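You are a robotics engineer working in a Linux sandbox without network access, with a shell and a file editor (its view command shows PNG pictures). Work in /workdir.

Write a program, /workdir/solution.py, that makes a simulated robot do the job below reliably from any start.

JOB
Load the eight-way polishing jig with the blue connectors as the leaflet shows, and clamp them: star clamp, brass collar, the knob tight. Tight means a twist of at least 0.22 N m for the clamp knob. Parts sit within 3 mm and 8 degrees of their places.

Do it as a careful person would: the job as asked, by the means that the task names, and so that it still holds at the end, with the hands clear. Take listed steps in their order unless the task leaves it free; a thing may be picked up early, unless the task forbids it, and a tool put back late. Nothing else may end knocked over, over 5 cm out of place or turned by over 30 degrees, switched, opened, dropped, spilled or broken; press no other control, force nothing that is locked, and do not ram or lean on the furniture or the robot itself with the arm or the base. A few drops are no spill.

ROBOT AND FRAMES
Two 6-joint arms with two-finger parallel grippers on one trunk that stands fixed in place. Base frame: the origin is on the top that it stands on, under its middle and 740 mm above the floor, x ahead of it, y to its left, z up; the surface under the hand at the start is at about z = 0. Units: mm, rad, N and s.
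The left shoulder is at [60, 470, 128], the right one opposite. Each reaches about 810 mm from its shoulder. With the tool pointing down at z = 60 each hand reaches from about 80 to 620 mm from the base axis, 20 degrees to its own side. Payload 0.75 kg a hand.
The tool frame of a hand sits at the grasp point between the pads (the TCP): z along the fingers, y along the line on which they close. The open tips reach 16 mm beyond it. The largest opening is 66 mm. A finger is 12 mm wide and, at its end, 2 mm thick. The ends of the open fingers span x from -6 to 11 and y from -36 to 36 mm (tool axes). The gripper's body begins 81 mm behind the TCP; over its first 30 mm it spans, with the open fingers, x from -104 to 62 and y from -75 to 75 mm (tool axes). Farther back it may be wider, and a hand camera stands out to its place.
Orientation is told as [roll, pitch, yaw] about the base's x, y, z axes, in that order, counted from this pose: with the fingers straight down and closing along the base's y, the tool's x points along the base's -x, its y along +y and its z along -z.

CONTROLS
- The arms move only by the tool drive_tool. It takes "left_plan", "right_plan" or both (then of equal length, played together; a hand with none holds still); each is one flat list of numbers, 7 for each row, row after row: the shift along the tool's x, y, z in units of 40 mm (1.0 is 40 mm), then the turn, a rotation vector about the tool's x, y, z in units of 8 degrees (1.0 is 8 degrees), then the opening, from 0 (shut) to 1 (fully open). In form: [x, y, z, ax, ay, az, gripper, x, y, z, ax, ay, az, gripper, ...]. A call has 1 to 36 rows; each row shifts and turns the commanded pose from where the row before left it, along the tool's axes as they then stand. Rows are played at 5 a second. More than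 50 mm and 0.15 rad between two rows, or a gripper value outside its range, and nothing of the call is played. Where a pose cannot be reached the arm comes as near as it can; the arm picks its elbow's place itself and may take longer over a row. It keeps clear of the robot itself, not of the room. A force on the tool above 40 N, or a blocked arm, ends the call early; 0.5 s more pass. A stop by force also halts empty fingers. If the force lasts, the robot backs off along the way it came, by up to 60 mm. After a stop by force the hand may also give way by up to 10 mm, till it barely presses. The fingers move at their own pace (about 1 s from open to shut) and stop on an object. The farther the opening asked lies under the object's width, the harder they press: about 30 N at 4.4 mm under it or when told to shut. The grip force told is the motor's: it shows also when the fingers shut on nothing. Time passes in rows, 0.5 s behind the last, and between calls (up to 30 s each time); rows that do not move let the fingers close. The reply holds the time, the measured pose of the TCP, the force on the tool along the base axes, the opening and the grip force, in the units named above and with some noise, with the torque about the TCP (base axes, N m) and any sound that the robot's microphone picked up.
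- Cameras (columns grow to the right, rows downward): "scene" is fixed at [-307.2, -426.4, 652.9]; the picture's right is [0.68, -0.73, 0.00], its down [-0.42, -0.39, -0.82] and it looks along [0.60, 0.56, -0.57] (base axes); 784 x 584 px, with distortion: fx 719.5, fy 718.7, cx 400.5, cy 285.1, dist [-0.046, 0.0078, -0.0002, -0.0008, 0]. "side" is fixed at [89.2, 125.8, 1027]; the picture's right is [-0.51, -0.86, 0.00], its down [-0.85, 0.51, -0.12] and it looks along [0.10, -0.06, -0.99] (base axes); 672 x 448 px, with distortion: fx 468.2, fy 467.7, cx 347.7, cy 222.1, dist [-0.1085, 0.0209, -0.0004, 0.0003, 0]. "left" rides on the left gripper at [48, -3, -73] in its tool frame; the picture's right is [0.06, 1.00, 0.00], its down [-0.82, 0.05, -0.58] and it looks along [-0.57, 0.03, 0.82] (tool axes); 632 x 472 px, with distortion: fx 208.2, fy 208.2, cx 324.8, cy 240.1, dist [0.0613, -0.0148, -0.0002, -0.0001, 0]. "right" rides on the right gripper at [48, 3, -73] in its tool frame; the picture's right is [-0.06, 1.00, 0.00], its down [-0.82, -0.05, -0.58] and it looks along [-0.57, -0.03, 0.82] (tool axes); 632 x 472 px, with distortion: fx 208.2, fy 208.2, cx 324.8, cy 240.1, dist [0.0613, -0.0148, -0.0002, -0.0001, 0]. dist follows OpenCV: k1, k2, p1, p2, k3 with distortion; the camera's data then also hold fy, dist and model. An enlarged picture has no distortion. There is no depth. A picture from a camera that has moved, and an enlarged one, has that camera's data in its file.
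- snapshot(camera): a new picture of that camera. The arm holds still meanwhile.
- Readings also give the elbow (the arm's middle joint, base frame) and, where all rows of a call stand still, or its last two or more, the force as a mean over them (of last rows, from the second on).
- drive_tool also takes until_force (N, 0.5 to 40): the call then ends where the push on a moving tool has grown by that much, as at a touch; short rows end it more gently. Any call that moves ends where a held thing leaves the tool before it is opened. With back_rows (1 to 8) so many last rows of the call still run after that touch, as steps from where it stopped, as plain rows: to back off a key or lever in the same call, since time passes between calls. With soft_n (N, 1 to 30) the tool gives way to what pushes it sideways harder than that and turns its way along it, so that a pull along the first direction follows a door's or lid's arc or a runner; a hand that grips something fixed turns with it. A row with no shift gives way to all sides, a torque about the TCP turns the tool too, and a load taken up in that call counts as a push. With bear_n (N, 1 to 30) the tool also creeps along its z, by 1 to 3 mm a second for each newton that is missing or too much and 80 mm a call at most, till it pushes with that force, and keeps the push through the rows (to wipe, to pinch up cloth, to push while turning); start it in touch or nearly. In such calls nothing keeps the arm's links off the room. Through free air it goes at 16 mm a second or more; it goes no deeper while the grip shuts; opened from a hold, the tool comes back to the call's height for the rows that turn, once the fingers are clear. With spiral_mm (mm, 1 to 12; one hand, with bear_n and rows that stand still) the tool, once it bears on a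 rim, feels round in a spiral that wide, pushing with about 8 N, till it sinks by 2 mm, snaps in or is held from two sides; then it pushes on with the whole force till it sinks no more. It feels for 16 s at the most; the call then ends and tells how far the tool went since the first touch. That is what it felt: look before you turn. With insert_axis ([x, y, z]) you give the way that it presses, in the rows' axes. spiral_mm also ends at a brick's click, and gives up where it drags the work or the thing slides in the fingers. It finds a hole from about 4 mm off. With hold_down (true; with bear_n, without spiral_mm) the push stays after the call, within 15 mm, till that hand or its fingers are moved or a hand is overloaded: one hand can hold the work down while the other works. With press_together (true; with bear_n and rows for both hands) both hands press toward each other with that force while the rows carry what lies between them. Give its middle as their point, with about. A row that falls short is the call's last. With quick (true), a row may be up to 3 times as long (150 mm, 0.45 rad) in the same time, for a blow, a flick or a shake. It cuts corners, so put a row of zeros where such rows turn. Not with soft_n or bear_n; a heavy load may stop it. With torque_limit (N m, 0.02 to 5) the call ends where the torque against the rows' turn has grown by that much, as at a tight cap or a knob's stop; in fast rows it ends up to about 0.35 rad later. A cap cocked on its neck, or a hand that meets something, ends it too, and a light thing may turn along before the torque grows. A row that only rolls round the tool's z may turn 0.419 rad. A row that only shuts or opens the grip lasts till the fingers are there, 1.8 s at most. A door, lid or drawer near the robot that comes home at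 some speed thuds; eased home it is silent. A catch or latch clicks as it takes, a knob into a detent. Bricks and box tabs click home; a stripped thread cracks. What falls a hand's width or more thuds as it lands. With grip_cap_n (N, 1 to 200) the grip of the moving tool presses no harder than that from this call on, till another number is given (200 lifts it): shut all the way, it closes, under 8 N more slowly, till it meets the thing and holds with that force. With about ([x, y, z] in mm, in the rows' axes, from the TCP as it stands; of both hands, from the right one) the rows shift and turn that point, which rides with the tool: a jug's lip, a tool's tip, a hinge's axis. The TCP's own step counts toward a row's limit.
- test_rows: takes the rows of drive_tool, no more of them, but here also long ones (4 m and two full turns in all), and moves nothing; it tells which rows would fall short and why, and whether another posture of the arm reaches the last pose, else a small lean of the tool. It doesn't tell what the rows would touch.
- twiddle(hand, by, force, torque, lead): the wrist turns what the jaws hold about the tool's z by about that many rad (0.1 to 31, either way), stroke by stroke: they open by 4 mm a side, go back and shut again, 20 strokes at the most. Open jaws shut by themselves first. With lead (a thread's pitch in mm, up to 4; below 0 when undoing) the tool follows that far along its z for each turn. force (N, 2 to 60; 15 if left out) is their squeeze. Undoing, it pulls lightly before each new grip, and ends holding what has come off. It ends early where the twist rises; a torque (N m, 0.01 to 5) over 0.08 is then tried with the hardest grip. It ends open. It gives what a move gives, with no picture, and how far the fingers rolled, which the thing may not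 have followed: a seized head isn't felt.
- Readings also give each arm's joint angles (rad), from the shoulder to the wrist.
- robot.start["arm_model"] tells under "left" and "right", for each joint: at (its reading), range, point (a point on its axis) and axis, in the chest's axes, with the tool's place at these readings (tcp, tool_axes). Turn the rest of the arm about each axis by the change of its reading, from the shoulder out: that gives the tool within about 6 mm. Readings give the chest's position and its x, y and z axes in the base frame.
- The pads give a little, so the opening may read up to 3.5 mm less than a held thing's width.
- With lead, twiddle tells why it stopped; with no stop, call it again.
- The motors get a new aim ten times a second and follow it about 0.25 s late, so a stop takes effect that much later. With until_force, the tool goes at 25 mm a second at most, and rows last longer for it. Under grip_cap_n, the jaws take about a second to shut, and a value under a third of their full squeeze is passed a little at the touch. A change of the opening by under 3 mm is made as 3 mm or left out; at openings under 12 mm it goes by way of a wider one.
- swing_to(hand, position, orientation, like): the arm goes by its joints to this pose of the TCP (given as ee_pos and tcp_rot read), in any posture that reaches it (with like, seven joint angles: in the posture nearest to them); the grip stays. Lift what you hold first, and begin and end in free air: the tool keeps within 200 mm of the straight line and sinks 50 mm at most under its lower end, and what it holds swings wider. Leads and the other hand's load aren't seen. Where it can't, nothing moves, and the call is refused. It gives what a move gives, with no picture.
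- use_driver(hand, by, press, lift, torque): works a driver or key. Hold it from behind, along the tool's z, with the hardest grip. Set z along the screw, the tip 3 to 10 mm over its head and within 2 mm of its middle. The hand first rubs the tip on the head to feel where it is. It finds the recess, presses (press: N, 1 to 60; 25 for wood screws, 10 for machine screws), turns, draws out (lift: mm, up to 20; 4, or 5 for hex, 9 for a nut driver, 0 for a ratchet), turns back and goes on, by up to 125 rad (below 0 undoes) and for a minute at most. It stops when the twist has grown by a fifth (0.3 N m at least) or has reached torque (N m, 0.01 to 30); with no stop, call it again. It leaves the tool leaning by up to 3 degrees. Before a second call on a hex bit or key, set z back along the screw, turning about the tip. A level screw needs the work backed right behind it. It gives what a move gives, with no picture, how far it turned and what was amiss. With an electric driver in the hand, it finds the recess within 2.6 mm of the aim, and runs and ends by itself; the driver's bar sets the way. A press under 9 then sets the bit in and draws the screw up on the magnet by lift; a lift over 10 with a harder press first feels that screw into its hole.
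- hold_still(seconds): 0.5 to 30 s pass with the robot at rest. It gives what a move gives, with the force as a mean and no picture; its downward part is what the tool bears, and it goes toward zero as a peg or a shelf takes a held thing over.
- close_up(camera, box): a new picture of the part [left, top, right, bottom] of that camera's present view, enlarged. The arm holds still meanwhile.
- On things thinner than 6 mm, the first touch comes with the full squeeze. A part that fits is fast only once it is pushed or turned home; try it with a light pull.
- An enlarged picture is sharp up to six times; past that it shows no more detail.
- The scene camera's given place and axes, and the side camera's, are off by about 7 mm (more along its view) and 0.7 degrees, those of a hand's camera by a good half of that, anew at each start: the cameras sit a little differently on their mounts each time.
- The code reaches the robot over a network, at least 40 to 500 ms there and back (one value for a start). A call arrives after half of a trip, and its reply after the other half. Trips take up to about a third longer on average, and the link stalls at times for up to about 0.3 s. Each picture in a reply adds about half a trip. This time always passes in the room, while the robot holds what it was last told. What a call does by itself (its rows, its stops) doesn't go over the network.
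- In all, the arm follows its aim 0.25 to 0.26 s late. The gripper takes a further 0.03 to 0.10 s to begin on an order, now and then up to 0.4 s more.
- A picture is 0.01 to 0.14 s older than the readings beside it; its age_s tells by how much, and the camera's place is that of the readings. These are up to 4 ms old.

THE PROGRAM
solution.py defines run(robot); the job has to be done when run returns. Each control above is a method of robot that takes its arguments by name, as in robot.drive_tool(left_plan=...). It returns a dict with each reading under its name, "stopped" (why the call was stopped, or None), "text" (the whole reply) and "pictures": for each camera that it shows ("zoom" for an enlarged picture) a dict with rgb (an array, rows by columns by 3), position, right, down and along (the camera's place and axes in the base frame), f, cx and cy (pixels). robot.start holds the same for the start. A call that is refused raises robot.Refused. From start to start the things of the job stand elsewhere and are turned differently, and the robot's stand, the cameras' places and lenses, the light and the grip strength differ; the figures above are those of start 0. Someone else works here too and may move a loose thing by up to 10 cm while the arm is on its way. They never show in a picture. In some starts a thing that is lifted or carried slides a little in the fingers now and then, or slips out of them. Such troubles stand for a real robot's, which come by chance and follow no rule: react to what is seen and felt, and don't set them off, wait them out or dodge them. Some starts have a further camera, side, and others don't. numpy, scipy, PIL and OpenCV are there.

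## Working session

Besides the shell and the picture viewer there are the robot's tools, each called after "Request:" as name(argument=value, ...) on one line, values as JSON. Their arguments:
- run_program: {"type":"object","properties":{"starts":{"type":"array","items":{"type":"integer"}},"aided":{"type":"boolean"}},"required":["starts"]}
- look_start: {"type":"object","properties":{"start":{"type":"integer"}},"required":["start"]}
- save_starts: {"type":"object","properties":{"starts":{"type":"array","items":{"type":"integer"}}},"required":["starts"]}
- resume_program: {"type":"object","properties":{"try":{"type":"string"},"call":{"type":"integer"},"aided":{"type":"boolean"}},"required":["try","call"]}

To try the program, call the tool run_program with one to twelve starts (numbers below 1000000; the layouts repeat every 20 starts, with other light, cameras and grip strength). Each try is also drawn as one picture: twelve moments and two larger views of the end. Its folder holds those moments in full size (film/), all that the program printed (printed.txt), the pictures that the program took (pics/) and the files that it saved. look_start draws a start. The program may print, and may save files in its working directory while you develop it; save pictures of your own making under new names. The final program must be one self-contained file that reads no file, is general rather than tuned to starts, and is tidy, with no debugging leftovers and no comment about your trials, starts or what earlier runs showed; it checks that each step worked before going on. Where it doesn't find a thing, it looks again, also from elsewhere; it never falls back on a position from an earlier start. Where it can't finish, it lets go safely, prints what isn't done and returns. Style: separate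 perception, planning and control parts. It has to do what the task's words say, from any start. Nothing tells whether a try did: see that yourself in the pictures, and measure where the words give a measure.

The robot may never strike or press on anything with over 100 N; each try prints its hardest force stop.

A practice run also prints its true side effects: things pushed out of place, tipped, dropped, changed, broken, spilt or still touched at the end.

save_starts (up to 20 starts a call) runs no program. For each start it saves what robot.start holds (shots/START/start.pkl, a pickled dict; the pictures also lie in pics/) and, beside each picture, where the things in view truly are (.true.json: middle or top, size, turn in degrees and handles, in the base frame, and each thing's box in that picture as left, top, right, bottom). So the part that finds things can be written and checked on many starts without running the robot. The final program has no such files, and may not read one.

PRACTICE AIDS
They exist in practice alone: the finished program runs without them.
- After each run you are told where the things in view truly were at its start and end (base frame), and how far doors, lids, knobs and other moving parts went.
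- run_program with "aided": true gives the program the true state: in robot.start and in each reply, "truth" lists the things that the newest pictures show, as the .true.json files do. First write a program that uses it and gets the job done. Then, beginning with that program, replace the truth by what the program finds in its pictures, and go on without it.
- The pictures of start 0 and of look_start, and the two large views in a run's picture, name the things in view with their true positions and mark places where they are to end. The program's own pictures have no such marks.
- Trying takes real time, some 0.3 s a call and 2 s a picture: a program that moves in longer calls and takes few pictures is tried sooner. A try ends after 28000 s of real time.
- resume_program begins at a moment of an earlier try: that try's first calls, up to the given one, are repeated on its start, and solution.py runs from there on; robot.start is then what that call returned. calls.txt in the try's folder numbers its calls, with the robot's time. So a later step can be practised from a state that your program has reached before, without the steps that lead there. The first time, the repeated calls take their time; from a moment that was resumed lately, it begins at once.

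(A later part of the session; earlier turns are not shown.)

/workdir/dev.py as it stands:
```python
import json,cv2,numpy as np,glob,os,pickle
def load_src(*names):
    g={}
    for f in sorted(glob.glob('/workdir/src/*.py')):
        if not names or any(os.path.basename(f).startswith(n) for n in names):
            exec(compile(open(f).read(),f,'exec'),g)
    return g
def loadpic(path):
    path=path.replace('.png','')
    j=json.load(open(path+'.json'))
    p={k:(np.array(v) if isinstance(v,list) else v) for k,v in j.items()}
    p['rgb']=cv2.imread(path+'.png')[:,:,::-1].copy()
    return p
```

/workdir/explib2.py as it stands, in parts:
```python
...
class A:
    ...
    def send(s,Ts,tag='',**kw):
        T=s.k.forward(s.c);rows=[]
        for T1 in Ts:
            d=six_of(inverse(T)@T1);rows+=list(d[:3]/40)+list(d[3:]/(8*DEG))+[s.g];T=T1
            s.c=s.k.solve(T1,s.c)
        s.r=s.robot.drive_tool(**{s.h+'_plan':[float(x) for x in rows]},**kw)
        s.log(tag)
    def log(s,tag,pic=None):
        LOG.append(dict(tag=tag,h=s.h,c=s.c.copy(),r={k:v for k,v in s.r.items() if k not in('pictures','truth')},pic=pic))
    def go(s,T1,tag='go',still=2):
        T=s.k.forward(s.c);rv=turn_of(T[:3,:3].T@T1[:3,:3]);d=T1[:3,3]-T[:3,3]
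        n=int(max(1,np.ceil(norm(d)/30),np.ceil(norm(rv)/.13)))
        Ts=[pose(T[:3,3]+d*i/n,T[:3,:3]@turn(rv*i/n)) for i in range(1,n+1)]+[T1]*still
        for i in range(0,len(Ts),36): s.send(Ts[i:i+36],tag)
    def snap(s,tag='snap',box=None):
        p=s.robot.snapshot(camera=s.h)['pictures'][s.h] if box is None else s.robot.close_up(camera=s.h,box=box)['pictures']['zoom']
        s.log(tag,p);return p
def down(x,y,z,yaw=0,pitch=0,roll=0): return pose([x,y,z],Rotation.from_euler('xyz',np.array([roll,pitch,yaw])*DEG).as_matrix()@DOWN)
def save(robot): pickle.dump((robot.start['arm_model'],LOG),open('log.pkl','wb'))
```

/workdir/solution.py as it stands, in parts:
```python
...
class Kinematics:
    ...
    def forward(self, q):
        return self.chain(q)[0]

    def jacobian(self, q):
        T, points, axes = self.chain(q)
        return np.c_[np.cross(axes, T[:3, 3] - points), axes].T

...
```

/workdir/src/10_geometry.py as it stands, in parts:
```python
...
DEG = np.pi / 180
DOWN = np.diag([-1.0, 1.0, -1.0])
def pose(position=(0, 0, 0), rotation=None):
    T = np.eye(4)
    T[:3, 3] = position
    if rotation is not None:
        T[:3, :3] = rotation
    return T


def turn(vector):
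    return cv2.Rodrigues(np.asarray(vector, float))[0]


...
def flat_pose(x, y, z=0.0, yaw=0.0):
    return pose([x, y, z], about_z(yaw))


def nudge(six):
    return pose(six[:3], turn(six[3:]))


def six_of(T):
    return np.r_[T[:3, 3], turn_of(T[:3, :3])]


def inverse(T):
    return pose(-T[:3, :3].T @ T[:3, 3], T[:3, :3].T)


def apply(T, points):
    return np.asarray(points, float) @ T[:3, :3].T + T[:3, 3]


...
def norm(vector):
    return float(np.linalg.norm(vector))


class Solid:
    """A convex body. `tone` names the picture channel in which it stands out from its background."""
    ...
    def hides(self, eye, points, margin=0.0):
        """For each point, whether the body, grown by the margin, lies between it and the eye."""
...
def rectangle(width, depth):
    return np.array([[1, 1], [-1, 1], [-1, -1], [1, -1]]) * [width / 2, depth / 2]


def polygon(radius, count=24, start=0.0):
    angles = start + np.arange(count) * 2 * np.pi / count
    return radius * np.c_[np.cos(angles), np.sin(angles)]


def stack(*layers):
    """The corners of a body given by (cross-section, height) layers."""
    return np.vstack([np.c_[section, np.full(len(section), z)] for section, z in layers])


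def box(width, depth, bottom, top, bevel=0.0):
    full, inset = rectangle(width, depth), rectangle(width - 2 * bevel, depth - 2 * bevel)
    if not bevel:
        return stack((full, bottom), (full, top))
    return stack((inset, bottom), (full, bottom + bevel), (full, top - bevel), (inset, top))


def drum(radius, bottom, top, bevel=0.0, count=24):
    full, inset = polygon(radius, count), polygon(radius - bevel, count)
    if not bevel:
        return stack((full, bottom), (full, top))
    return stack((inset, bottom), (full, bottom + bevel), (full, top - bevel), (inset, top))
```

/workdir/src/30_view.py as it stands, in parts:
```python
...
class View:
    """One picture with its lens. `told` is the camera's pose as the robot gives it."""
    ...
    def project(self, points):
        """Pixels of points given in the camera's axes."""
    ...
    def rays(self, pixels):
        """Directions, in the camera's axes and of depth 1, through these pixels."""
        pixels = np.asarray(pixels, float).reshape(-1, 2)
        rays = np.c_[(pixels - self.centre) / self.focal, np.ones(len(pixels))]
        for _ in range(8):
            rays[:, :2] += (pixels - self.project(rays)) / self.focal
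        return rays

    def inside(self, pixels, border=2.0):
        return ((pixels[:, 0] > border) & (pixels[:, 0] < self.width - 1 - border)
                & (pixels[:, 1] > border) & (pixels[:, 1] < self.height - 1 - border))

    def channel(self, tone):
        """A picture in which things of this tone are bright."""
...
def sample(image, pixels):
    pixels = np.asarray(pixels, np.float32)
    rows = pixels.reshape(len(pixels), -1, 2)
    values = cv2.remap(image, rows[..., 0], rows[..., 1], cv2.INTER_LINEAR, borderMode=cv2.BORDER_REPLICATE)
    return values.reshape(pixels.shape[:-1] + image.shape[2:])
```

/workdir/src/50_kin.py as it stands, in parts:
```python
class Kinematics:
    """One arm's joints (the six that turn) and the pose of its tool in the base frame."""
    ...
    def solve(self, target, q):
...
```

```bash
cd /workdir; cat > src/20_parts.py <<'EOF'


# ======================================================================================
# The shapes of the things and of the fingers, each in its own frame (origin under its middle)
# ======================================================================================

SOCKET_RING = 36.0
SOCKET_FLOOR, SOCKET_TOP = 21.5, 30.5
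POST_SHOULDER, POST_TOP = 86.0, 100.0
RACK_FLOOR, RACK_SLOT_TOP, RACK_PITCH = 10.0, 17.0, 32.0
BODY_HEIGHT, CONNECTOR_HEIGHT = 22.3, 52.0


def slab(width, depth, bottom, top, bevel):
    full = rectangle(width, depth)
    return stack((full, bottom), (full, top - bevel), (rectangle(width - 2 * bevel, depth - 2 * bevel), top))


def socket_pose(index):
    """Where a connector's foot sits in the jig; its x points outward."""
    return flat_pose(0, 0, SOCKET_FLOOR, index * 45 * DEG) @ flat_pose(SOCKET_RING, 0)


def slot_pose(index):
    return flat_pose(0, RACK_PITCH * (index - 2), RACK_FLOOR)


def connector_shape(T=np.eye(4), tone="blue", weight=1.0):
    boot = stack((polygon(3.35, 12), BODY_HEIGHT), (polygon(1.22, 12), CONNECTOR_HEIGHT))
    return [Solid(apply(T, box(7.1, 8.9, 0, BODY_HEIGHT)), tone, weight), Solid(apply(T, boot), tone, weight / 2)]


def jig_shape():
    rim = polygon(51.8 / np.cos(22.5 * DEG), 8, 22.5 * DEG)
    solids = [Solid(slab(139.7, 139.7, 0.25, 12, 1.25), "dark"),
              Solid(stack((rim, SOCKET_FLOOR - 0.3), (rim, SOCKET_FLOOR)), "light", 0.7),
              Solid(stack((rim * 0.995, 12), (rim * 0.995, SOCKET_FLOOR - 0.3))),
              Solid(drum(6, SOCKET_FLOOR, POST_SHOULDER, count=12)),
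              Solid(drum(4, POST_SHOULDER, POST_TOP, count=12))]
    for k in range(4):
        side = flat_pose(0, 0, 0, k * 90 * DEG)
        solids.append(Solid(apply(side @ flat_pose(59.1, 0), slab(11.95, 32.1, 11.7, 20.1, 0.6)), "light"))
        solids.append(Solid(apply(side @ flat_pose(59.05, 59.05), drum(3.85, 12, 12.5, count=12)), "light"))
    for k in range(8):
        solids.append(Solid(apply(socket_pose(k), box(14.0, 15.65, 0, SOCKET_TOP - SOCKET_FLOOR)), "dark"))
    return solids


def rack_shape():
    solids = [Solid(slab(34.4, 188.6, 0, RACK_FLOOR, 0.5), "light")]
    for end in (-1, 1):
        solids.append(Solid(apply(flat_pose(0, 85.65 * end), drum(3.85, RACK_FLOOR, RACK_FLOOR + 0.5, count=12)), "dark"))
    for k in range(5):
        solids.append(Solid(apply(slot_pose(k), box(14.0, 16.0, 0, RACK_SLOT_TOP - RACK_FLOOR))))
    return solids


JIG, RACK, CONNECTOR = jig_shape(), rack_shape(), connector_shape()
EOF
cat > src/32_fit.py <<'EOF'


class Outline:
    """Points along the visible outline of a model, as a camera would see it at the pose T (model to camera).

    `screens` lists other (solids, pose, margin) that may hide it."""

    def __init__(self, view, solids, T, screens=(), spacing=4.0):
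        eye = inverse(T)[:3, 3]
        ends = [solid.outline(eye) if solid.tone else np.zeros((0, 2, 3)) for solid in solids]
        owner = np.repeat(np.arange(len(solids)), [len(e) for e in ends])
        ends = np.concatenate(ends)
        depth = np.maximum(apply(T, ends.mean(1))[:, 2], 20)
        along = ends[:, 1] - ends[:, 0]
        sight = ends.mean(1) - eye
        seen_length = np.linalg.norm(np.cross(along, sight), axis=1) / np.linalg.norm(sight, axis=1)
        counts = np.minimum(seen_length * view.focal[0] / depth / spacing + 0.7, 150).astype(int)
        edge = np.repeat(np.arange(len(ends)), counts)
        share = (np.arange(len(edge)) - np.repeat(np.cumsum(counts) - counts, counts) + 0.5) / counts[edge]
        points = ends[edge, 0] + along[edge] * share[:, None]
        in_camera = apply(T, points)
        keep = (in_camera[:, 2] > 15) & view.inside(view.project(in_camera), 5)
        points, edge = points[keep], edge[keep]
        keep = np.ones(len(points), bool)
        for k, solid in enumerate(solids):
            keep &= ~(solid.hides(eye, points, -0.05) & (owner[edge] != k))
        for others, other_pose, margin in screens:
            into = inverse(other_pose) @ T
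            for solid in others:
                keep &= ~solid.hides(apply(into, eye), apply(into, points), margin)
        self.view, self.points, edge = view, points[keep], edge[keep]
        self.owner = owner[edge]
        self.tones = np.array([str(solid.tone) for solid in solids])[self.owner]
        self.weights = np.array([solid.weight for solid in solids])[self.owner]
        self.pixels = view.project(apply(T, self.points))
        tangent = view.project(apply(T, self.points + 0.01 * along[edge])) - self.pixels
        tangent /= np.linalg.norm(tangent, axis=1, keepdims=True) + 1e-12
        middles = view.project(apply(T, np.array([solid.middle for solid in solids])))[self.owner]
        normal = np.c_[-tangent[:, 1], tangent[:, 0]]
        self.normals = normal * np.sign(((self.pixels - middles) * normal).sum(1))[:, None]

    def find_edges(self, T, reach):
        """The nearest clear edge across each point, within reach (pixels): its pixels and its strength (0 to 1)."""
        pixels = self.view.project(apply(T, self.points))
        found, strength = pixels.copy(), np.zeros(len(pixels))
        steps = np.arange(-np.ceil(reach) - 1.5, np.ceil(reach) + 1.6, 0.5)
        offsets = steps[2:-2]
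        for tone in set(self.tones):
            chosen = self.tones == tone
            normals = self.normals[chosen]
            lines = pixels[chosen, None] + steps[None, :, None] * normals[:, None]
            tangent = normals[:, None, ::-1] * [-1, 1]
            profile = sum(sample(self.view.channel(tone), lines + k * tangent) for k in (-1.3, 0, 1.3)) / 3
            fall = (profile[:, :-4] - profile[:, 4:]) / 2
            inner = fall[:, 1:-1]
            peaks = np.where((inner >= fall[:, :-2]) & (inner >= fall[:, 2:]) & (inner > 0), inner, 0)
            best = np.argmax(np.sqrt(peaks) * np.exp(-0.7 * (offsets[1:-1] / reach) ** 2), 1)
            row = np.arange(len(best))
            a, b, c = fall[row, best], fall[row, best + 1], fall[row, best + 2]
            shift = np.clip(0.5 * (a - c) / np.minimum(a - 2 * b + c, -1e-6), -1, 1)
            found[chosen] += (offsets[best + 1] + 0.5 * shift)[:, None] * normals
            strength[chosen] = np.clip((peaks[row, best] - 2.0) / 5.0, 0, 1)
        return found, strength

    def best_shift(self, reach):
        """The shift of the whole outline in the picture (pixels) at which it meets most edges."""
        step = max(1.0, reach / 22)
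        grid = np.arange(-reach, reach + 0.1, step)
        shifts = np.stack(np.meshgrid(grid, grid), -1).reshape(-1, 2)
        score = np.zeros(len(shifts))
        thinned = np.arange(len(self.points)) % (1 + len(self.points) // 300) == 0
        for tone in set(self.tones[thinned]):
            chosen = thinned & (self.tones == tone)
            image = cv2.GaussianBlur(self.view.channel(tone), (0, 0), 1.2 * step)
            slope = np.dstack([cv2.Sobel(image, cv2.CV_32F, 1, 0), cv2.Sobel(image, cv2.CV_32F, 0, 1)]) * step / 8
            fall = -(sample(slope, self.pixels[chosen, None] + shifts[None]) * self.normals[chosen, None]).sum(-1)
            score += np.clip(fall, -1.5, 5).sum(0)
        return shifts[np.argmax(score)]


class Fit:
    """A model's pose in the camera; `support` is the share of its outline that lies on edges."""

    def __init__(self, T, support=0.0, count=0, spread=None):
        self.T, self.support, self.count = T, support, count
        self.spread = np.full(6, np.inf) if spread is None else spread


def fit_outline(views, solids, guess, sigma, reaches, screens=(), pivot=None, start=None):
    """Moves the model from the guess until its outline lies on the edges of the views (all from one place).

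    sigma is the guess's uncertainty (mm, rad) in the pivot's frame; reaches are the search widths (rad)."""
    pivot = guess if pivot is None else pivot
    rest = inverse(pivot) @ guess
    sigma = np.asarray(sigma, float)
    x = np.zeros(6) if start is None else six_of(inverse(pivot) @ start @ inverse(rest)) / sigma

    def placed(x):
        return pivot @ nudge(x * sigma) @ rest

    for reach in reaches:
        outlines = [Outline(view, solids, placed(x), screens) for view in views]
        outlines = [outline for outline in outlines if len(outline.points)]
        if sum(len(outline.points) for outline in outlines) < 12:
            return Fit(guess)
        widths = [max(reach * outline.view.focal[0], 2.0) for outline in outlines]
        edges = [outline.find_edges(placed(x), width) for outline, width in zip(outlines, widths)]
        strength = np.concatenate([edge[1] for edge in edges])
        weight = strength * np.concatenate([outline.weights for outline in outlines])
        noise = np.concatenate([np.full(len(o.points), max(w / 5, 0.3 + o.view.focal[0] / 3000))
                                for o, w in zip(outlines, widths)])

        def misses(x):
            T = placed(x)
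            return np.concatenate([((o.view.project(apply(T, o.points)) - edge[0]) * o.normals).sum(1)
                                   for o, edge in zip(outlines, edges)]) / noise

        miss = misses(x)
        J = np.column_stack([(misses(x + 1e-3 * unit) - miss) / 1e-3 for unit in np.eye(6)])
        for _ in range(8):
            trust = 0.3 * weight / (1 + miss ** 2 / 2) ** 2
            H = (J.T * trust) @ J + np.eye(6)
            x = x - np.linalg.solve(H, (J.T * trust) @ miss + x)
            miss = misses(x)
    on_edge = (np.abs(miss) < 2) & (strength > 0.2)
    return Fit(placed(x), on_edge.mean(), int(on_edge.sum()), np.sqrt(np.diag(np.linalg.inv(H))) * sigma)


def swing_onto(view, solids, guess, reach, screens=()):
    """The guess, swung about the camera by up to reach (rad) to where its outline meets most edges."""
    outline = Outline(view, solids, guess, screens)
    if len(outline.points) < 8:
        return guess
    middle = outline.pixels.mean(0)
    before, after = view.rays([middle, middle + outline.best_shift(reach * view.focal[0])])
    return pose(rotation=turn(np.cross(before, after) / norm(before) / norm(after))) @ guess
EOF
cat >> dev.py <<'EOF'
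def overlay(g,view,items,name=None,k=1,screens=(),crop=None):
    im=cv2.resize(view.rgb[:,:,::-1].astype(np.uint8),None,fx=k,fy=k,interpolation=cv2.INTER_CUBIC)
    for n,(solids,T) in enumerate(items):
        o=g['Outline'](view,solids,T,screens,spacing=4.0)
        for a in o.pixels: cv2.circle(im,tuple(np.round(((a+.5)*k-.5)*8).astype(int)),7,[(255,0,255),(0,255,255),(0,255,0),(0,128,255)][n%4],-1,cv2.LINE_AA,3)
    if crop: im=im[crop[1]*k:crop[3]*k,crop[0]*k:crop[2]*k]
    if name: cv2.imwrite(name,im)
    return im
EOF
cat > an2.py <<'EOF'
import dev,pickle,numpy as np,time
g=dev.load_src('10','20','30','32','50');globals().update(g)
np.set_printoptions(linewidth=200,suppress=True,precision=2)
am,LOG=pickle.load(open('runs/005_start0/log.pkl','rb'))
k=Kinematics(am['left'],pose([0,0,128.]))
def tool_pose(r,h): return pose(r[h+'_ee_pos'],Rotation.from_euler('xyz',r[h+'_tcp_rot']).as_matrix()@DOWN)
J=flat_pose(305,0);out=[];t0=time.time()
for l in LOG:
    if l['pic'] is None: continue
    v=View(l['pic']);Tt=tool_pose(l['r'],'left');M=inverse(Tt)@v.told
    G=inverse(v.told)@J
    S=swing_onto(v,JIG,G,.1)
    f=fit_outline([v],JIG,G,[8,8,8,.07,.07,.07],[.03,.02,.01,.007],pivot=inverse(M),start=S)
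    Ttrue=J@inverse(f.T)@inverse(M)
    q=np.array(l['r']['left_joint angles'])[k.used];qt=k.solve(Ttrue,q)
    out.append((l['c'],q,qt,Ttrue,Tt,f.support,f.spread,six_of(M)))
print(time.time()-t0,len(out),out[0][5:])
print('mount std',np.std([o[7] for o in out],0)*[1,1,1,1000,1000,1000])
c0=out[0][0]
for i,o in enumerate(out[:48]): print(((o[0]-c0)*1000).round().astype(int)[i//16],((o[1]-o[0])*1000).round().astype(int),((o[2]-o[1])*1000).round(1),(o[3]-o[4])[:3,3])
D=np.array([o[2]-o[1] for o in out])*1000
for j in range(6): print(j,D[16*j:16*j+16].mean(0),D[16*j:16*j+16].std(0))
for j in range(3,6): print(j,D[16*j:16*j+16,j])
EOF
python3 an2.py
```

```text
5.808197259902954 96 (np.float64(0.8875502008032129), array([0.3 , 0.36, 0.17, 0.  , 0.  , 0.  ]), array([ 47.87,  -2.85, -73.35,  -0.49,  -0.46,   1.46]))
mount std [0.16 0.17 0.18 0.74 0.91 0.75]
0 [-1 -4  2 -8  1  1] [ -3.    6.5  -3.7  22.   -6.7 -57.2] [-2.03 -3.82 -1.93]
8 [-2 -4  2 -8  1  3] [ -1.5   9.6  -8.4  20.5  -3.4 -54.3] [-2.02 -4.06 -2.08]
16 [ -1  -4   2 -10   1   1] [ -1.2   7.3  -5.6  20.9  -6.2 -57.4] [-2.2  -4.01 -1.78]
24 [ -4  -2   2 -10   1   3] [ -1.5   7.   -7.4  22.5  -5.3 -57.1] [-1.95 -3.97 -1.89]
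16 [ 2 -2  2 -8  1 -1] [ -2.4   8.7  -9.8  22.8  -3.3 -57.7] [-2.   -3.98 -1.96]
8 [  5  -2   1 -10   1   3] [ -2.    7.9  -7.2  22.5  -6.2 -57.4] [-2.17 -4.17 -1.91]
0 [  2  -2   1 -10   1   1] [ -2.    9.2  -8.4  22.6  -6.4 -57.6] [-1.62 -4.08 -1.84]
-8 [ 2 -2  1 -8  0  1] [ -2.3  11.1 -11.5  22.   -2.1 -58.6] [-1.78 -4.16 -1.93]
-16 [ 1  0  1 -6  1 -1] [ -1.9   7.   -9.3  22.5  -4.4 -58.4] [-2.14 -4.11 -1.62]
-24 [ 5  0 -1 -8  3  1] [ -1.2   5.6  -4.9  22.3  -6.8 -57.5] [-1.87 -3.83 -1.71]
-32 [ 3  1 -5 -6  6 -1] [ -2.2   7.2  -6.   21.6  -5.5 -61.2] [-2.12 -4.18 -1.84]
-40 [ 0  3 -8 -6  8  4] [ -1.5   8.8  -9.2  21.4  -2.7 -58. ] [-2.   -4.07 -1.5 ]
-32 [-1  3 -8 -8  8  4] [ -0.6   8.3  -9.8  22.7  -3.4 -59.1] [-1.87 -4.25 -1.59]
-24 [ -5   3 -10  -6   8   1] [ -2.    6.9  -3.7  21.4  -6.3 -56.1] [-2.12 -3.97 -1.9 ]
-16 [ -1   3 -10  -8   8   1] [ -2.6   8.   -4.7  23.7  -7.7 -56.8] [-2.15 -4.1  -1.76]
-8 [ -5   5 -10  -6  10   1] [ -3.1   7.3  -8.5  21.7  -3.4 -59.4] [-2.04 -4.06 -1.68]
8 [ -2  -3 -10  -6   5   4] [ -0.8   8.8  -9.7  20.2  -4.1 -56.9] [-2.   -4.31 -1.79]
16 [ -2  -4 -10  -6   3   4] [ -1.7   5.9  -4.3  22.   -7.1 -57.6] [-1.94 -4.07 -1.97]
24 [ -2  -2 -10  -6  10   4] [ -1.1   7.1  -6.5  19.7  -6.5 -56.7] [-2.1  -4.04 -1.92]
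32 [ -2  -3 -10  -6   3   4] [ -1.1   7.   -5.1  21.3  -8.  -57.4] [-1.95 -4.06 -1.87]
24 [ -2   5 -10  -8  10   4] [ -1.5   8.5  -6.8  24.4  -6.3 -58.3] [-2.01 -3.83 -2.  ]
16 [ -2  13 -10  -8   6   4] [  0.3   5.7  -3.2  20.9  -8.6 -55.7] [-2.28 -3.84 -1.58]
8 [-2 21 -8 -6  1  4] [ -1.    8.5  -8.9  21.3  -3.4 -57.2] [-1.99 -4.08 -1.8 ]
0 [ -2  29 -12  -8  12   4] [ -0.8   7.6  -7.   22.2  -4.9 -57.5] [-2.03 -3.97 -1.84]
-8 [ -2  28 -12  -8   6   4] [ -1.5   7.6  -6.   23.1  -5.7 -57.9] [-1.83 -3.96 -1.84]
-16 [ -2  35 -15  -8  15   4] [ -1.6   9.3  -8.2  23.5  -5.4 -57.1] [-1.67 -3.98 -2.  ]
-24 [ -2  36 -15  -6  12   4] [ -2.2   8.1  -8.6  23.3  -4.1 -58.6] [-1.76 -4.09 -1.8 ]
-32 [ -2  32 -13 -10  10   1] [ -2.1   7.6  -6.3  23.4  -5.5 -58.2] [-1.86 -3.68 -2.43]
-24 [ -2  20 -10  -8   3   1] [ -1.3   7.7  -7.4  22.9  -5.3 -58.1] [-1.98 -4.04 -1.7 ]
-16 [-2 12 -8 -6  0  1] [ -0.9   6.4  -5.7  21.   -7.9 -58.2] [-1.94 -4.32 -1.63]
-8 [-2  4 -8 -8  3  3] [ -1.6   8.1  -8.1  23.3  -4.3 -59.7] [-1.75 -4.17 -1.8 ]
0 [ 0 -2 -8 -8  3  3] [ -0.8  10.4 -10.5  21.9  -2.4 -56.3] [-2.08 -4.23 -1.89]
8 [ 0 -2 -7 -8  1  3] [ -1.5   8.6  -9.6  23.   -3.8 -57.4] [-1.97 -4.13 -1.83]
16 [ 0 -2 -8 -8  1  3] [ -0.8   8.4  -7.   20.9  -6.3 -56.8] [-2.03 -4.11 -1.98]
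24 [  0   0 -15  -8   6   3] [ -2.    7.6  -3.4  23.   -7.1 -58.3] [-1.82 -3.96 -2.27]
32 [  0   0 -12  -8   3   3] [ -0.3   5.6  -2.1  20.1  -9.6 -56.3] [-2.19 -3.89 -2.  ]
24 [ 0  1 -4 -8  5  3] [  0.2   6.7  -5.1  20.7  -8.1 -54.5] [-2.14 -4.03 -1.77]
16 [ 0  3 -5 -6  6  3] [ -1.3   7.7  -6.2  20.4  -5.7 -57.7] [-1.89 -3.97 -1.77]
8 [ 0  3 -6 -6  8  3] [ -0.4   6.2  -2.9  20.8  -9.  -56.1] [-2.27 -3.99 -2.04]
0 [ 0  5 -5 -6 10  3] [ -1.2   8.   -7.6  20.   -3.7 -57. ] [-1.94 -3.99 -1.88]
-8 [  0   7 -12  -6  10   3] [ -0.9   8.   -7.3  20.2  -4.3 -56.4] [-1.85 -4.18 -1.92]
-16 [ 0  7 -4 -6  6  3] [ -1.3   7.6  -8.1  22.   -4.5 -57.7] [-2.14 -4.26 -1.84]
-24 [ 0  7 -9 -6 12  3] [ -1.1   7.7  -6.5  20.6  -5.3 -56.6] [-2.1  -4.07 -1.77]
-32 [  0   7 -15  -6  15   3] [ -1.3  10.9 -10.6  21.8  -1.4 -55.1] [-1.88 -4.26 -1.83]
-24 [ 0  7 -9 -8  3  3] [ -1.7   9.6  -8.4  22.3  -4.5 -56.2] [-1.83 -4.33 -1.74]
-16 [  0   7 -13  -8   8   3] [ -1.7  10.7 -13.   20.6  -1.3 -57.2] [-1.86 -4.36 -1.84]
-8 [ 0  7 -5 -8  1  3] [ -2.    8.5  -9.6  21.7  -4.2 -56.7] [-1.63 -4.14 -1.78]
0 [  0   7  -5 -10   1   3] [ -2.9   7.7  -6.8  23.9  -5.2 -59. ] [-1.76 -4.1  -1.97]
0 [ -1.94   7.91  -7.37  22.06  -4.99 -57.74] [0.65 1.31 2.29 0.77 1.68 1.47]
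1 [ -1.24   7.77  -7.02  22.16  -5.59 -57.59] [0.58 1.18 1.89 1.3  1.69 0.93]
2 [ -1.26   8.07  -7.13  21.37  -5.26 -56.81] [0.73 1.38 2.78 1.15 2.3  1.08]
3 [ -1.93   7.95  -7.33  22.48  -4.84 -57.77] [0.5  0.95 1.78 1.12 1.37 0.85]
4 [ -1.72   7.59  -6.65  22.25  -5.8  -57.97] [0.65 2.33 4.4  0.94 3.5  0.94]
5 [ -1.8    8.36  -7.64  22.29  -5.16 -57.76] [0.57 1.07 1.63 1.38 1.65 0.85]
3 [23.93 22.34 21.88 24.45 21.33 23.88 22.64 22.16 20.51 21.44 23.43 21.33 21.95 21.98 22.33 24.08]
4 [ -5.27  -8.44 -13.9   -9.85 -10.67  -5.35  -7.65  -7.49  -5.31  -3.33  -1.97  -2.46  -0.66  -2.81  -3.    -4.7 ]
5 [-58.4  -58.32 -57.47 -58.51 -57.24 -57.64 -59.73 -57.5  -57.46 -57.08 -57.46 -56.97 -57.12 -58.17 -58.93 -56.14]
```

```bash
cd /workdir; cat src/10* src/30* src/50* explib2.py > solution.py; cat >> solution.py <<'EOF'
def run(robot):
    L=A(robot,'left');R=A(robot,'right')
    L.go(down(290,20,160));L.go(down(290,20,130))
    T=down(290,20,130)
    for i in range(40):
        T=pose([0,0,-.25])@T;L.send([T],'z')
    u=np.array([230,-450,0.]);u/=norm(u)
    for i in range(40):
        T=pose(u*.25)@T;L.send([T],'r')
    for i in range(40):
        c=L.c.copy();c[4]+=.001;L.send([L.k.forward(c)],'w')
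    for i in range(10):
        L.send([L.k.forward(L.c)],'still')
    save(robot)
EOF
cat > an3.py <<'EOF'
import dev,pickle,numpy as np,sys,glob
globals().update(dev.load_src('10','30','50'))
np.set_printoptions(linewidth=250,suppress=True,precision=2)
am,LOG=pickle.load(open(sorted(glob.glob('runs/*/log.pkl'))[-1],'rb'))
k=Kinematics(am['left'],pose([0,0,128.]))
for tag in ('z','r','w','still'):
    rows=[l for l in LOG if l['tag']==tag]
    Q=np.array([np.array(l['r']['left_joint angles'])[k.used] for l in rows]);C=np.array([l['c'] for l in rows])
    print(tag,'dc',(C[-1]-C[0])*1000,'lag0',(Q[0]-C[0])*1000)
    for j in (1,2,4): print('  q',j,''.join('%4d'%x for x in ((Q[:,j]-Q[0,j])/.001534).round()))
    tau=np.array([k.jacobian(q).T@np.r_[np.array(l['r']['left_force'])/1000,l['r']['left_wrist_torque']] for q,l in zip(Q,rows)])
    for j in (1,2,4): print('  T',j,''.join('%4d'%x for x in (tau[:,j]*10).round()))
EOF
```

```text
(no output)
```

Request:
run_program(starts=[0], aided=true)

```text
start 0: the program ran to its end; ended at 105 s after 132 calls; force stops 0; side effects: none; picture: runs/006_start0/film.png
truly, at the start (base frame, mm): unpolished connector middle [240.0, 279.0, 36.0], turned -90.0 degrees; unpolished connector middle [240.0, 247.0, 36.0], turned -90.0 degrees; unpolished connector middle [240.0, 183.0, 36.0], turned -90.0 degrees; unpolished connector middle [240.0, 151.0, 36.0], turned -90.0 degrees; unpolished connector middle [240.0, -151.0, 36.0], turned -90.0 degrees; unpolished connector middle [240.0, -215.0, 36.0], turned -90.0 degrees; unpolished connector middle [240.0, -247.0, 36.0], turned -90.0 degrees; unpolished connector middle [240.0, -279.0, 36.0], turned -90.0 degrees; star clamp middle [344.0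, 327.0, 17.0], turned 115.0 degrees; brass collar middle [387.0, -94.0, 6.0], turned -49.0 degrees; clamp knob middle [314.0, -292.0, 10.0], turned 58.0 degrees; unpolished connector middle [240.0, -183.0, 36.0], turned -90.0 degrees; unpolished connector middle [240.0, 215.0, 36.0], turned -90.0 degrees; eight-way polishing jig middle [305.0, 0.0, 56.0], turned -90.0 degrees; leaflet middle [574.0, 79.0, 133.0], turned -100.0 degrees; scrap tray middle [310.0, -460.0, 18.0], turned -90.0 degrees
truly, at the end (base frame, mm): unpolished connector middle [240.0, 279.0, 36.0], turned -90.0 degrees; unpolished connector middle [240.0, 247.0, 36.0], turned -90.0 degrees; unpolished connector middle [240.0, 183.0, 36.0], turned -90.0 degrees; unpolished connector middle [240.0, 151.0, 36.0], turned -90.0 degrees; unpolished connector middle [240.0, -151.0, 36.0], turned -90.0 degrees; unpolished connector middle [240.0, -215.0, 36.0], turned -90.0 degrees; unpolished connector middle [240.0, -247.0, 36.0], turned -90.0 degrees; unpolished connector middle [240.0, -279.0, 36.0], turned -90.0 degrees; star clamp middle [344.0, 327.0, 17.0], turned 115.0 degrees; brass collar middle [387.0, -94.0, 6.0], turned -49.0 degrees; clamp knob middle [314.0, -292.0, 10.0], turned 58.0 degrees; eight-way polishing jig middle [305.0, 0.0, 56.0], turned -90.0 degrees; unpolished connector middle [240.0, 215.0, 36.0], turned -90.0 degrees; unpolished connector middle [240.0, -183.0, 36.0], turned -90.0 degrees; leaflet middle [574.0, 79.0, 133.0], turned -100.0 degrees; scrap tray middle [310.0, -460.0, 18.0], turned -90.0 degrees
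```

```bash
cd /workdir; python3 an3.py
```

```text
z dc [ -0.     3.83  26.16   0.   -30.    -0.02] lag0 [ -2.07   0.35 -13.13  -3.61  10.87  -3.3 ]
  q 1    0   0   0   0   1   1   1   1   1   2   2   2   2   2   3   3   3   3   3   3   3   3   3   5   5   5   5   5   5   5   5   5   5   5   5   5   5   5   5   5
  q 2    0   1   3   3   3   3   3   3   3   4   4   4   5   5   6   8   8   8   8   8   8   9   9   9   9  10  12  12  12  13  14  14  14  16  18  18  18  18  18  18
  q 4    0   0  -1  -1  -1  -3  -3  -3  -3  -3  -5  -6  -7  -7  -7 -10 -10 -10 -10 -10 -10 -10 -10 -10 -11 -14 -14 -15 -15 -17 -17 -17 -17 -20 -20 -20 -20 -20 -20 -20
  T 1  -25 -15 -22  -8 -11 -20 -18 -12 -18  -7 -16 -12 -22 -20 -17 -22 -19  -6 -14 -16 -10  -8 -12  -9 -14 -21 -17 -19 -10 -25 -14  -8  -6 -15  -9  -8  -2  -7 -10 -11
  T 2  -18 -13 -21   5   4  -6  -5   1  -2   5  -2  -2 -20 -17 -16 -22 -18   8  -3  -3   4   5   0   3  -2 -18 -17 -17  -1 -22  -7  -1   3 -22  -2   0   9   5  -1   2
  T 4   -1  -2  -5  11  11   7   7   9  10  10   9   7  -4  -3  -4  -6  -4  10   7   7  11  11   9  10   8  -3  -4  -3   6  -4   2   4   8  -9   4   5  10   9   7   9
r dc [  0.    40.47 -69.19  -0.    28.72   0.02] lag0 [ -0.07   3.51 -10.58  -5.61   9.17  -1.28]
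  q 1    0   0   0   1   3   3   3   3   5   6   6   6   6   8   8   8   9  10  10  10  10  12  12  12  12  12  15  15  15  16  16  17  18  18  21  21  21  23  24  24
  q 2    0   0   0   0   0   0   0   0  -4  -4  -4  -5  -5  -7  -7  -7 -12 -13 -13 -13 -14 -14 -14 -15 -15 -15 -20 -21 -21 -22 -23 -24 -24 -24 -29 -29 -30 -33 -33 -33
  q 4    0   0   0  -1  -1  -1  -1  -1   0   0   0   0   0   0   0   1   3   3   3   3   3   3   3   5   5   5   7   7   7   7   8   8   8   8  10  10  10  10  11  11
  T 1  -13  -8 -13  -7   4   2  10   1  16   1  11   6   7  16  15   8   8  22  15  15   7  10   8  17  10  17  14   6  12  22  19  12  15  14  17  21  19  11  13  16
  T 2    1   6  -1   2  30  26  29  22  43  22  41  35  32  49  44  36  41  50  42  42  37  37  37  47  38  46  48  31  41  50  49  46  48  41  46  50  45  47  41  42
  T 4    9  11   8   8  25  23  21  20  28  18  29  27  23  33  29  25  30  31  28  28  28  27  27  31  28  30  34  24  29  31  32  34  34  29  31  32  29  35  28  28
w dc [-0.   -0.   -0.01 -0.   39.01  0.  ] lag0 [-0.07  0.05  5.6  -5.61 -3.55  0.7 ]
  q 1    0   0   0   0   0   0   0   0   0   0   1   1   1   1   1   1   0   0   0   0   0   0   0   0   0   0   0   0   0   0   0   0   0   0   0   0   0   0   0   0
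  q 2    0   0   0   0   0   0   0   0   0   0   0   0   0   0   1   3   3   3   3   3   3   3   3   3   3   7   7   7   7   7   7   7   7   7   7   6   6   6   6   6
  q 4    0   0   0   0   0   0   0   0   7   8   8   8   8   8   8   7   7   7   7   7   8   9   9   9   9   9  11  11  11  11  14  16  16  16  16  22  22  22  22  22
  T 1   14  14  -2  -1  -4  -7  -4  -9   7  15  16 -13  -7 -18 -16 -18 -16 -15 -12  -6   0  -6  -3  -7 -16   3   8  -1  -6   0   2   3   9   0   5  17  10   0   3   0
  T 2   39  38   8  10   8 -13 -10 -11  23  41  40  -8  -6 -33 -30 -32 -30 -28 -21 -14   0  -7  -5  -7 -23  -6  10  -9 -13  -7  -1   1   7  -3  -4  40  17   3   1   4
  T 4   26  25   8   9   9  -9  -8  -5  15  27  26   0  -1 -20 -17 -17 -16 -15 -12 -11  -2  -4  -4  -4 -12  -9   3  -8  -8  -6  -4  -2   0  -3  -6  25   9   3  -1   3
still dc [0. 0. 0. 0. 0. 0.] lag0 [-0.07  0.05 14.61 -5.61 -9.56  0.7 ]
  q 1    0   0   0   0   0   0   0   0   0   0
  q 2    0   0  -1  -1  -1  -1  -1  -1  -1  -1
  q 4    0   0   0   0   0   0   0   0   0   0
  T 1    2  -3  -3   4   1   4  -1   6   5   4
  T 2    5   1   2   4   1   4   2   5   6   4
  T 4    3   2   4   1   0   1   2   2   3   1
```

```bash
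cd /workdir; cat src/10* src/30* src/50* explib2.py > solution.py; cat >> solution.py <<'EOF'
def run(robot):
    L=A(robot,'left');R=A(robot,'right')
    R.go(down(300,-450,260))
    rng=np.random.default_rng(0)
    out=[]
    def err(T):
        M=tool_pose(L.r,'left');u=T[:2,3]-[60,470];u/=norm(u);d=M[:3,3]-T[:3,3]
        return np.array([d[:2]@u,d[:2]@[-u[1],u[0]],d[2]])
    def f(e): return '(%.1f %.1f %.1f)'%tuple(e)
    for xy in ((150,-70),(150,100),(120,230)):
        L.go(down(*xy,150))
        for rep in range(2):
            T=down(xy[0]+rng.uniform(-5,5),xy[1]+rng.uniform(-5,5),55)
            # repeated approach
            C=T.copy();s='ILC '
            L.go(pose([0,0,25])@T,still=0)
            back=np.array([.008,-.04,-.03,.012,.03,.012])
            for i in range(7):
                c=L.k.solve(C,L.c)
                L.send([L.k.forward(c+back*a) for a in (1,1,.6,.3,.1,0,0)],'ilc')
                e=err(T);s+=f(e)
                if i<4: C=pose(T[:3,3]-tool_pose(L.r,'left')[:3,3])@C
            s+=' down'
            for i in range(3):
                C=pose([0,0,-2])@C;L.send([C]*2,'d');s+=f(err(T))
            out.append(s)
            # plain
            L.go(pose([0,0,40])@T);L.go(T);C=T.copy();s='PLN '+f(err(T))
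            for i in range(6):
                d=T[:3,3]-tool_pose(L.r,'left')[:3,3]
                C=pose(d)@C;L.send([C]*2,'p');s+=f(err(T))
            s+=' down'
            for i in range(3):
                C=pose([0,0,-2])@C;L.send([C]*2,'d');s+=f(err(T))
            out.append(s)
        L.go(down(*xy,150))
    open('out.txt','w').write('\n'.join(out))
    save(robot)
EOF
```

```text
(no output)
```

Request:
run_program(starts=[0], aided=true)

```text
start 0: the program ran to its end; ended at 194 s after 139 calls; force stops 0; side effects: none; picture: runs/007_start0/film.png
truly, at the start (base frame, mm): unpolished connector middle [240.0, 279.0, 36.0], turned -90.0 degrees; unpolished connector middle [240.0, 247.0, 36.0], turned -90.0 degrees; unpolished connector middle [240.0, 183.0, 36.0], turned -90.0 degrees; unpolished connector middle [240.0, 151.0, 36.0], turned -90.0 degrees; unpolished connector middle [240.0, -151.0, 36.0], turned -90.0 degrees; unpolished connector middle [240.0, -215.0, 36.0], turned -90.0 degrees; unpolished connector middle [240.0, -247.0, 36.0], turned -90.0 degrees; unpolished connector middle [240.0, -279.0, 36.0], turned -90.0 degrees; star clamp middle [344.0, 327.0, 17.0], turned 115.0 degrees; brass collar middle [387.0, -94.0, 6.0], turned -49.0 degrees; clamp knob middle [314.0, -292.0, 10.0], turned 58.0 degrees; unpolished connector middle [240.0, -183.0, 36.0], turned -90.0 degrees; unpolished connector middle [240.0, 215.0, 36.0], turned -90.0 degrees; eight-way polishing jig middle [305.0, 0.0, 56.0], turned -90.0 degrees; leaflet middle [574.0, 79.0, 133.0], turned -100.0 degrees; scrap tray middle [310.0, -460.0, 18.0], turned -90.0 degrees
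truly, at the end (base frame, mm): unpolished connector middle [240.0, 279.0, 36.0], turned -90.0 degrees; unpolished connector middle [240.0, 247.0, 36.0], turned -90.0 degrees; unpolished connector middle [240.0, 183.0, 36.0], turned -90.0 degrees; unpolished connector middle [240.0, 151.0, 36.0], turned -90.0 degrees; unpolished connector middle [240.0, -151.0, 36.0], turned -90.0 degrees; unpolished connector middle [240.0, -215.0, 36.0], turned -90.0 degrees; unpolished connector middle [240.0, -247.0, 36.0], turned -90.0 degrees; unpolished connector middle [240.0, -279.0, 36.0], turned -90.0 degrees; star clamp middle [344.0, 327.0, 17.0], turned 115.0 degrees; brass collar middle [387.0, -94.0, 6.0], turned -49.0 degrees; clamp knob middle [314.0, -292.0, 10.0], turned 58.0 degrees; unpolished connector middle [240.0, 215.0, 36.0], turned -90.0 degrees; scrap tray middle [310.0, -460.0, 18.0], turned -90.0 degrees; brass thumb nut middle [305.0, -600.0, 53.0], turned -90.0 degrees; guide pulley middle [305.0, -642.0, 23.0], turned -90.0 degrees; eight-way polishing jig middle [305.0, 0.0, 56.0], turned -90.0 degrees
```

```bash
cd /workdir; cat runs/007*/out.txt
```

```text
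ILC (0.6 3.3 0.8)(1.4 -2.6 0.7)(-1.3 2.4 -1.9)(0.8 -1.1 1.9)(-1.2 1.2 -1.0)(0.2 -0.3 0.0)(0.2 -0.0 -0.1) down(0.1 0.1 -0.9)(-0.1 -0.1 -3.8)(0.2 0.1 -5.5)
PLN (-2.1 2.5 -5.2)(-0.2 1.8 2.1)(0.4 -0.5 2.0)(1.4 -0.4 1.8)(1.5 -0.4 -0.1)(-0.5 -0.3 -4.0)(-1.6 -0.2 -3.8) down(-1.6 -0.2 -3.7)(-1.2 -0.2 -3.6)(-0.3 -0.0 -3.9)
ILC (2.0 2.0 2.0)(-0.2 -1.1 0.3)(-0.1 0.8 -1.1)(-0.3 1.0 1.3)(-0.0 -0.7 -0.3)(0.5 -0.5 -0.2)(-0.4 -1.3 -1.1) down(0.1 -0.6 -1.9)(-0.1 -0.6 -5.3)(0.2 -0.1 -7.0)
PLN (3.0 2.3 1.8)(-1.1 2.4 -7.4)(-2.4 -0.4 -5.6)(0.4 -0.4 5.0)(1.9 -0.4 4.3)(-0.7 -0.4 -4.6)(-1.7 -0.5 -2.9) down(-1.7 -0.4 -2.7)(-0.9 -0.5 -3.0)(-0.4 -0.6 -4.4)
ILC (2.2 1.2 2.2)(-0.8 -0.0 1.0)(0.9 -0.9 -0.1)(-0.0 2.1 0.1)(-0.9 -0.5 0.7)(-0.5 -1.0 -1.5)(-0.0 -1.0 -0.2) down(-0.8 -1.0 -2.3)(-0.4 -0.9 -3.7)(0.0 -1.2 -4.7)
PLN (1.7 0.8 4.6)(0.3 0.7 -0.3)(-0.2 0.8 -1.3)(-0.3 -0.5 -1.6)(-0.4 -0.5 -1.7)(-1.9 -0.5 -1.5)(-1.8 -0.3 -0.3) down(-1.6 -0.3 -0.2)(-1.0 -0.3 -1.1)(0.3 -0.2 -2.9)
ILC (1.4 0.9 2.9)(0.8 -0.5 0.7)(-0.5 -0.0 -0.1)(0.1 -0.2 -0.5)(0.5 0.3 -0.2)(-0.5 0.7 0.7)(-0.3 -0.7 1.3) down(-0.1 -0.8 -1.7)(0.1 -0.5 -3.7)(0.3 -0.1 -5.0)
PLN (2.0 0.9 3.5)(-0.4 0.9 -0.2)(-0.3 0.8 -1.1)(-0.5 -0.2 -1.2)(-1.0 -0.2 -1.5)(-2.3 -0.2 -1.4)(0.1 -0.3 1.2) down(0.2 -0.1 0.3)(1.5 -0.3 -0.6)(2.4 -0.3 -2.1)
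ILC (1.5 1.5 2.8)(-0.5 -0.4 -0.9)(0.9 -1.5 0.4)(-0.9 1.0 0.3)(0.6 0.4 -0.3)(0.7 0.7 -0.4)(0.7 0.1 0.0) down(0.0 0.4 -2.5)(0.2 0.4 -4.6)(1.1 0.4 -7.2)
PLN (2.0 2.7 2.6)(-0.7 0.2 -0.3)(-0.9 0.2 -0.5)(-1.2 -0.2 -1.1)(-1.2 -0.2 -1.5)(-0.9 -0.4 -0.8)(0.3 -0.5 0.7) down(0.3 -0.6 0.2)(1.6 -0.4 -1.6)(3.1 -0.8 -2.7)
ILC (1.1 0.2 2.2)(0.5 0.4 0.7)(-0.1 0.7 -1.2)(-0.2 0.2 1.7)(0.2 -0.3 -1.5)(-0.2 -0.8 -2.8)(-0.0 -0.6 -1.3) down(0.3 0.1 -2.7)(-0.2 0.6 -5.7)(-0.4 0.8 -7.0)
PLN (0.2 1.4 4.2)(0.8 1.3 -1.2)(0.5 -0.6 -1.5)(-0.3 -0.6 -1.5)(-1.4 -0.7 -1.6)(-2.6 0.3 -1.3)(1.5 0.1 1.7) down(2.0 0.1 0.9)(3.5 0.2 -0.6)(4.0 0.2 -2.0)
```

```bash
cd /workdir
cat src/10* src/30* src/50* explib2.py > solution.py; cat >> solution.py <<'EOF'
def run(robot):
    L=A(robot,'left');R=A(robot,'right')
    th=robot.start['truth']
    xs=[t['centre'] for t in th if 'connector' in t['name']]
    jx=xs[0][0]+65;jy=max(c[1] for c in xs)-279
    for a in (L,R):
        p=a.k.forward(a.c)[:3,3];a.go(down(min(p[0],330),p[1],300),still=0)
    R.go(down(330,-200,300));L.go(down(330,250,300))
    L.snap('svA');R.snap('svA')
    R.go(down(150,-250,300));L.go(down(150,280,300))
    box=[195,130,455,325]
    for a in (L,R):
        a.snap('svB');a.snap('fing',box)
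    R.go(down(260,-450,260));L.go(down(260,500,260))
    for a,s in ((L,1),(R,-1)):
        a.g=.3;a.go(a.k.forward(a.c),still=6);a.snap('fing',box);a.g=1
        a.go(down(jx-65,jy+215*s,130));a.snap('rack')
        a.go(down(jx-65,jy+215*s,90));a.snap('rack')
        a.go(down(jx-65,jy+215*s,150),still=0)
        if s==1 or jy<90:
            for ang in ((135,45) if s==1 else (180,270)):
                yaw=ang-180
                a.go(down(jx+36*np.cos(ang*DEG),jy+36*np.sin(ang*DEG),150,yaw),still=0)
                a.go(down(jx+36*np.cos(ang*DEG),jy+36*np.sin(ang*DEG),100,yaw));a.snap('jig')
                a.go(down(jx+36*np.cos(ang*DEG),jy+36*np.sin(ang*DEG),150,yaw),still=0)
            a.go(down(jx-20,jy+150*s,200),still=0)
        a.go(down(260,480*s,260))
    pickle.dump((robot.start['arm_model'],LOG,(jx,jy)),open('log.pkl','wb'))
EOF
```

```text
(no output)
```

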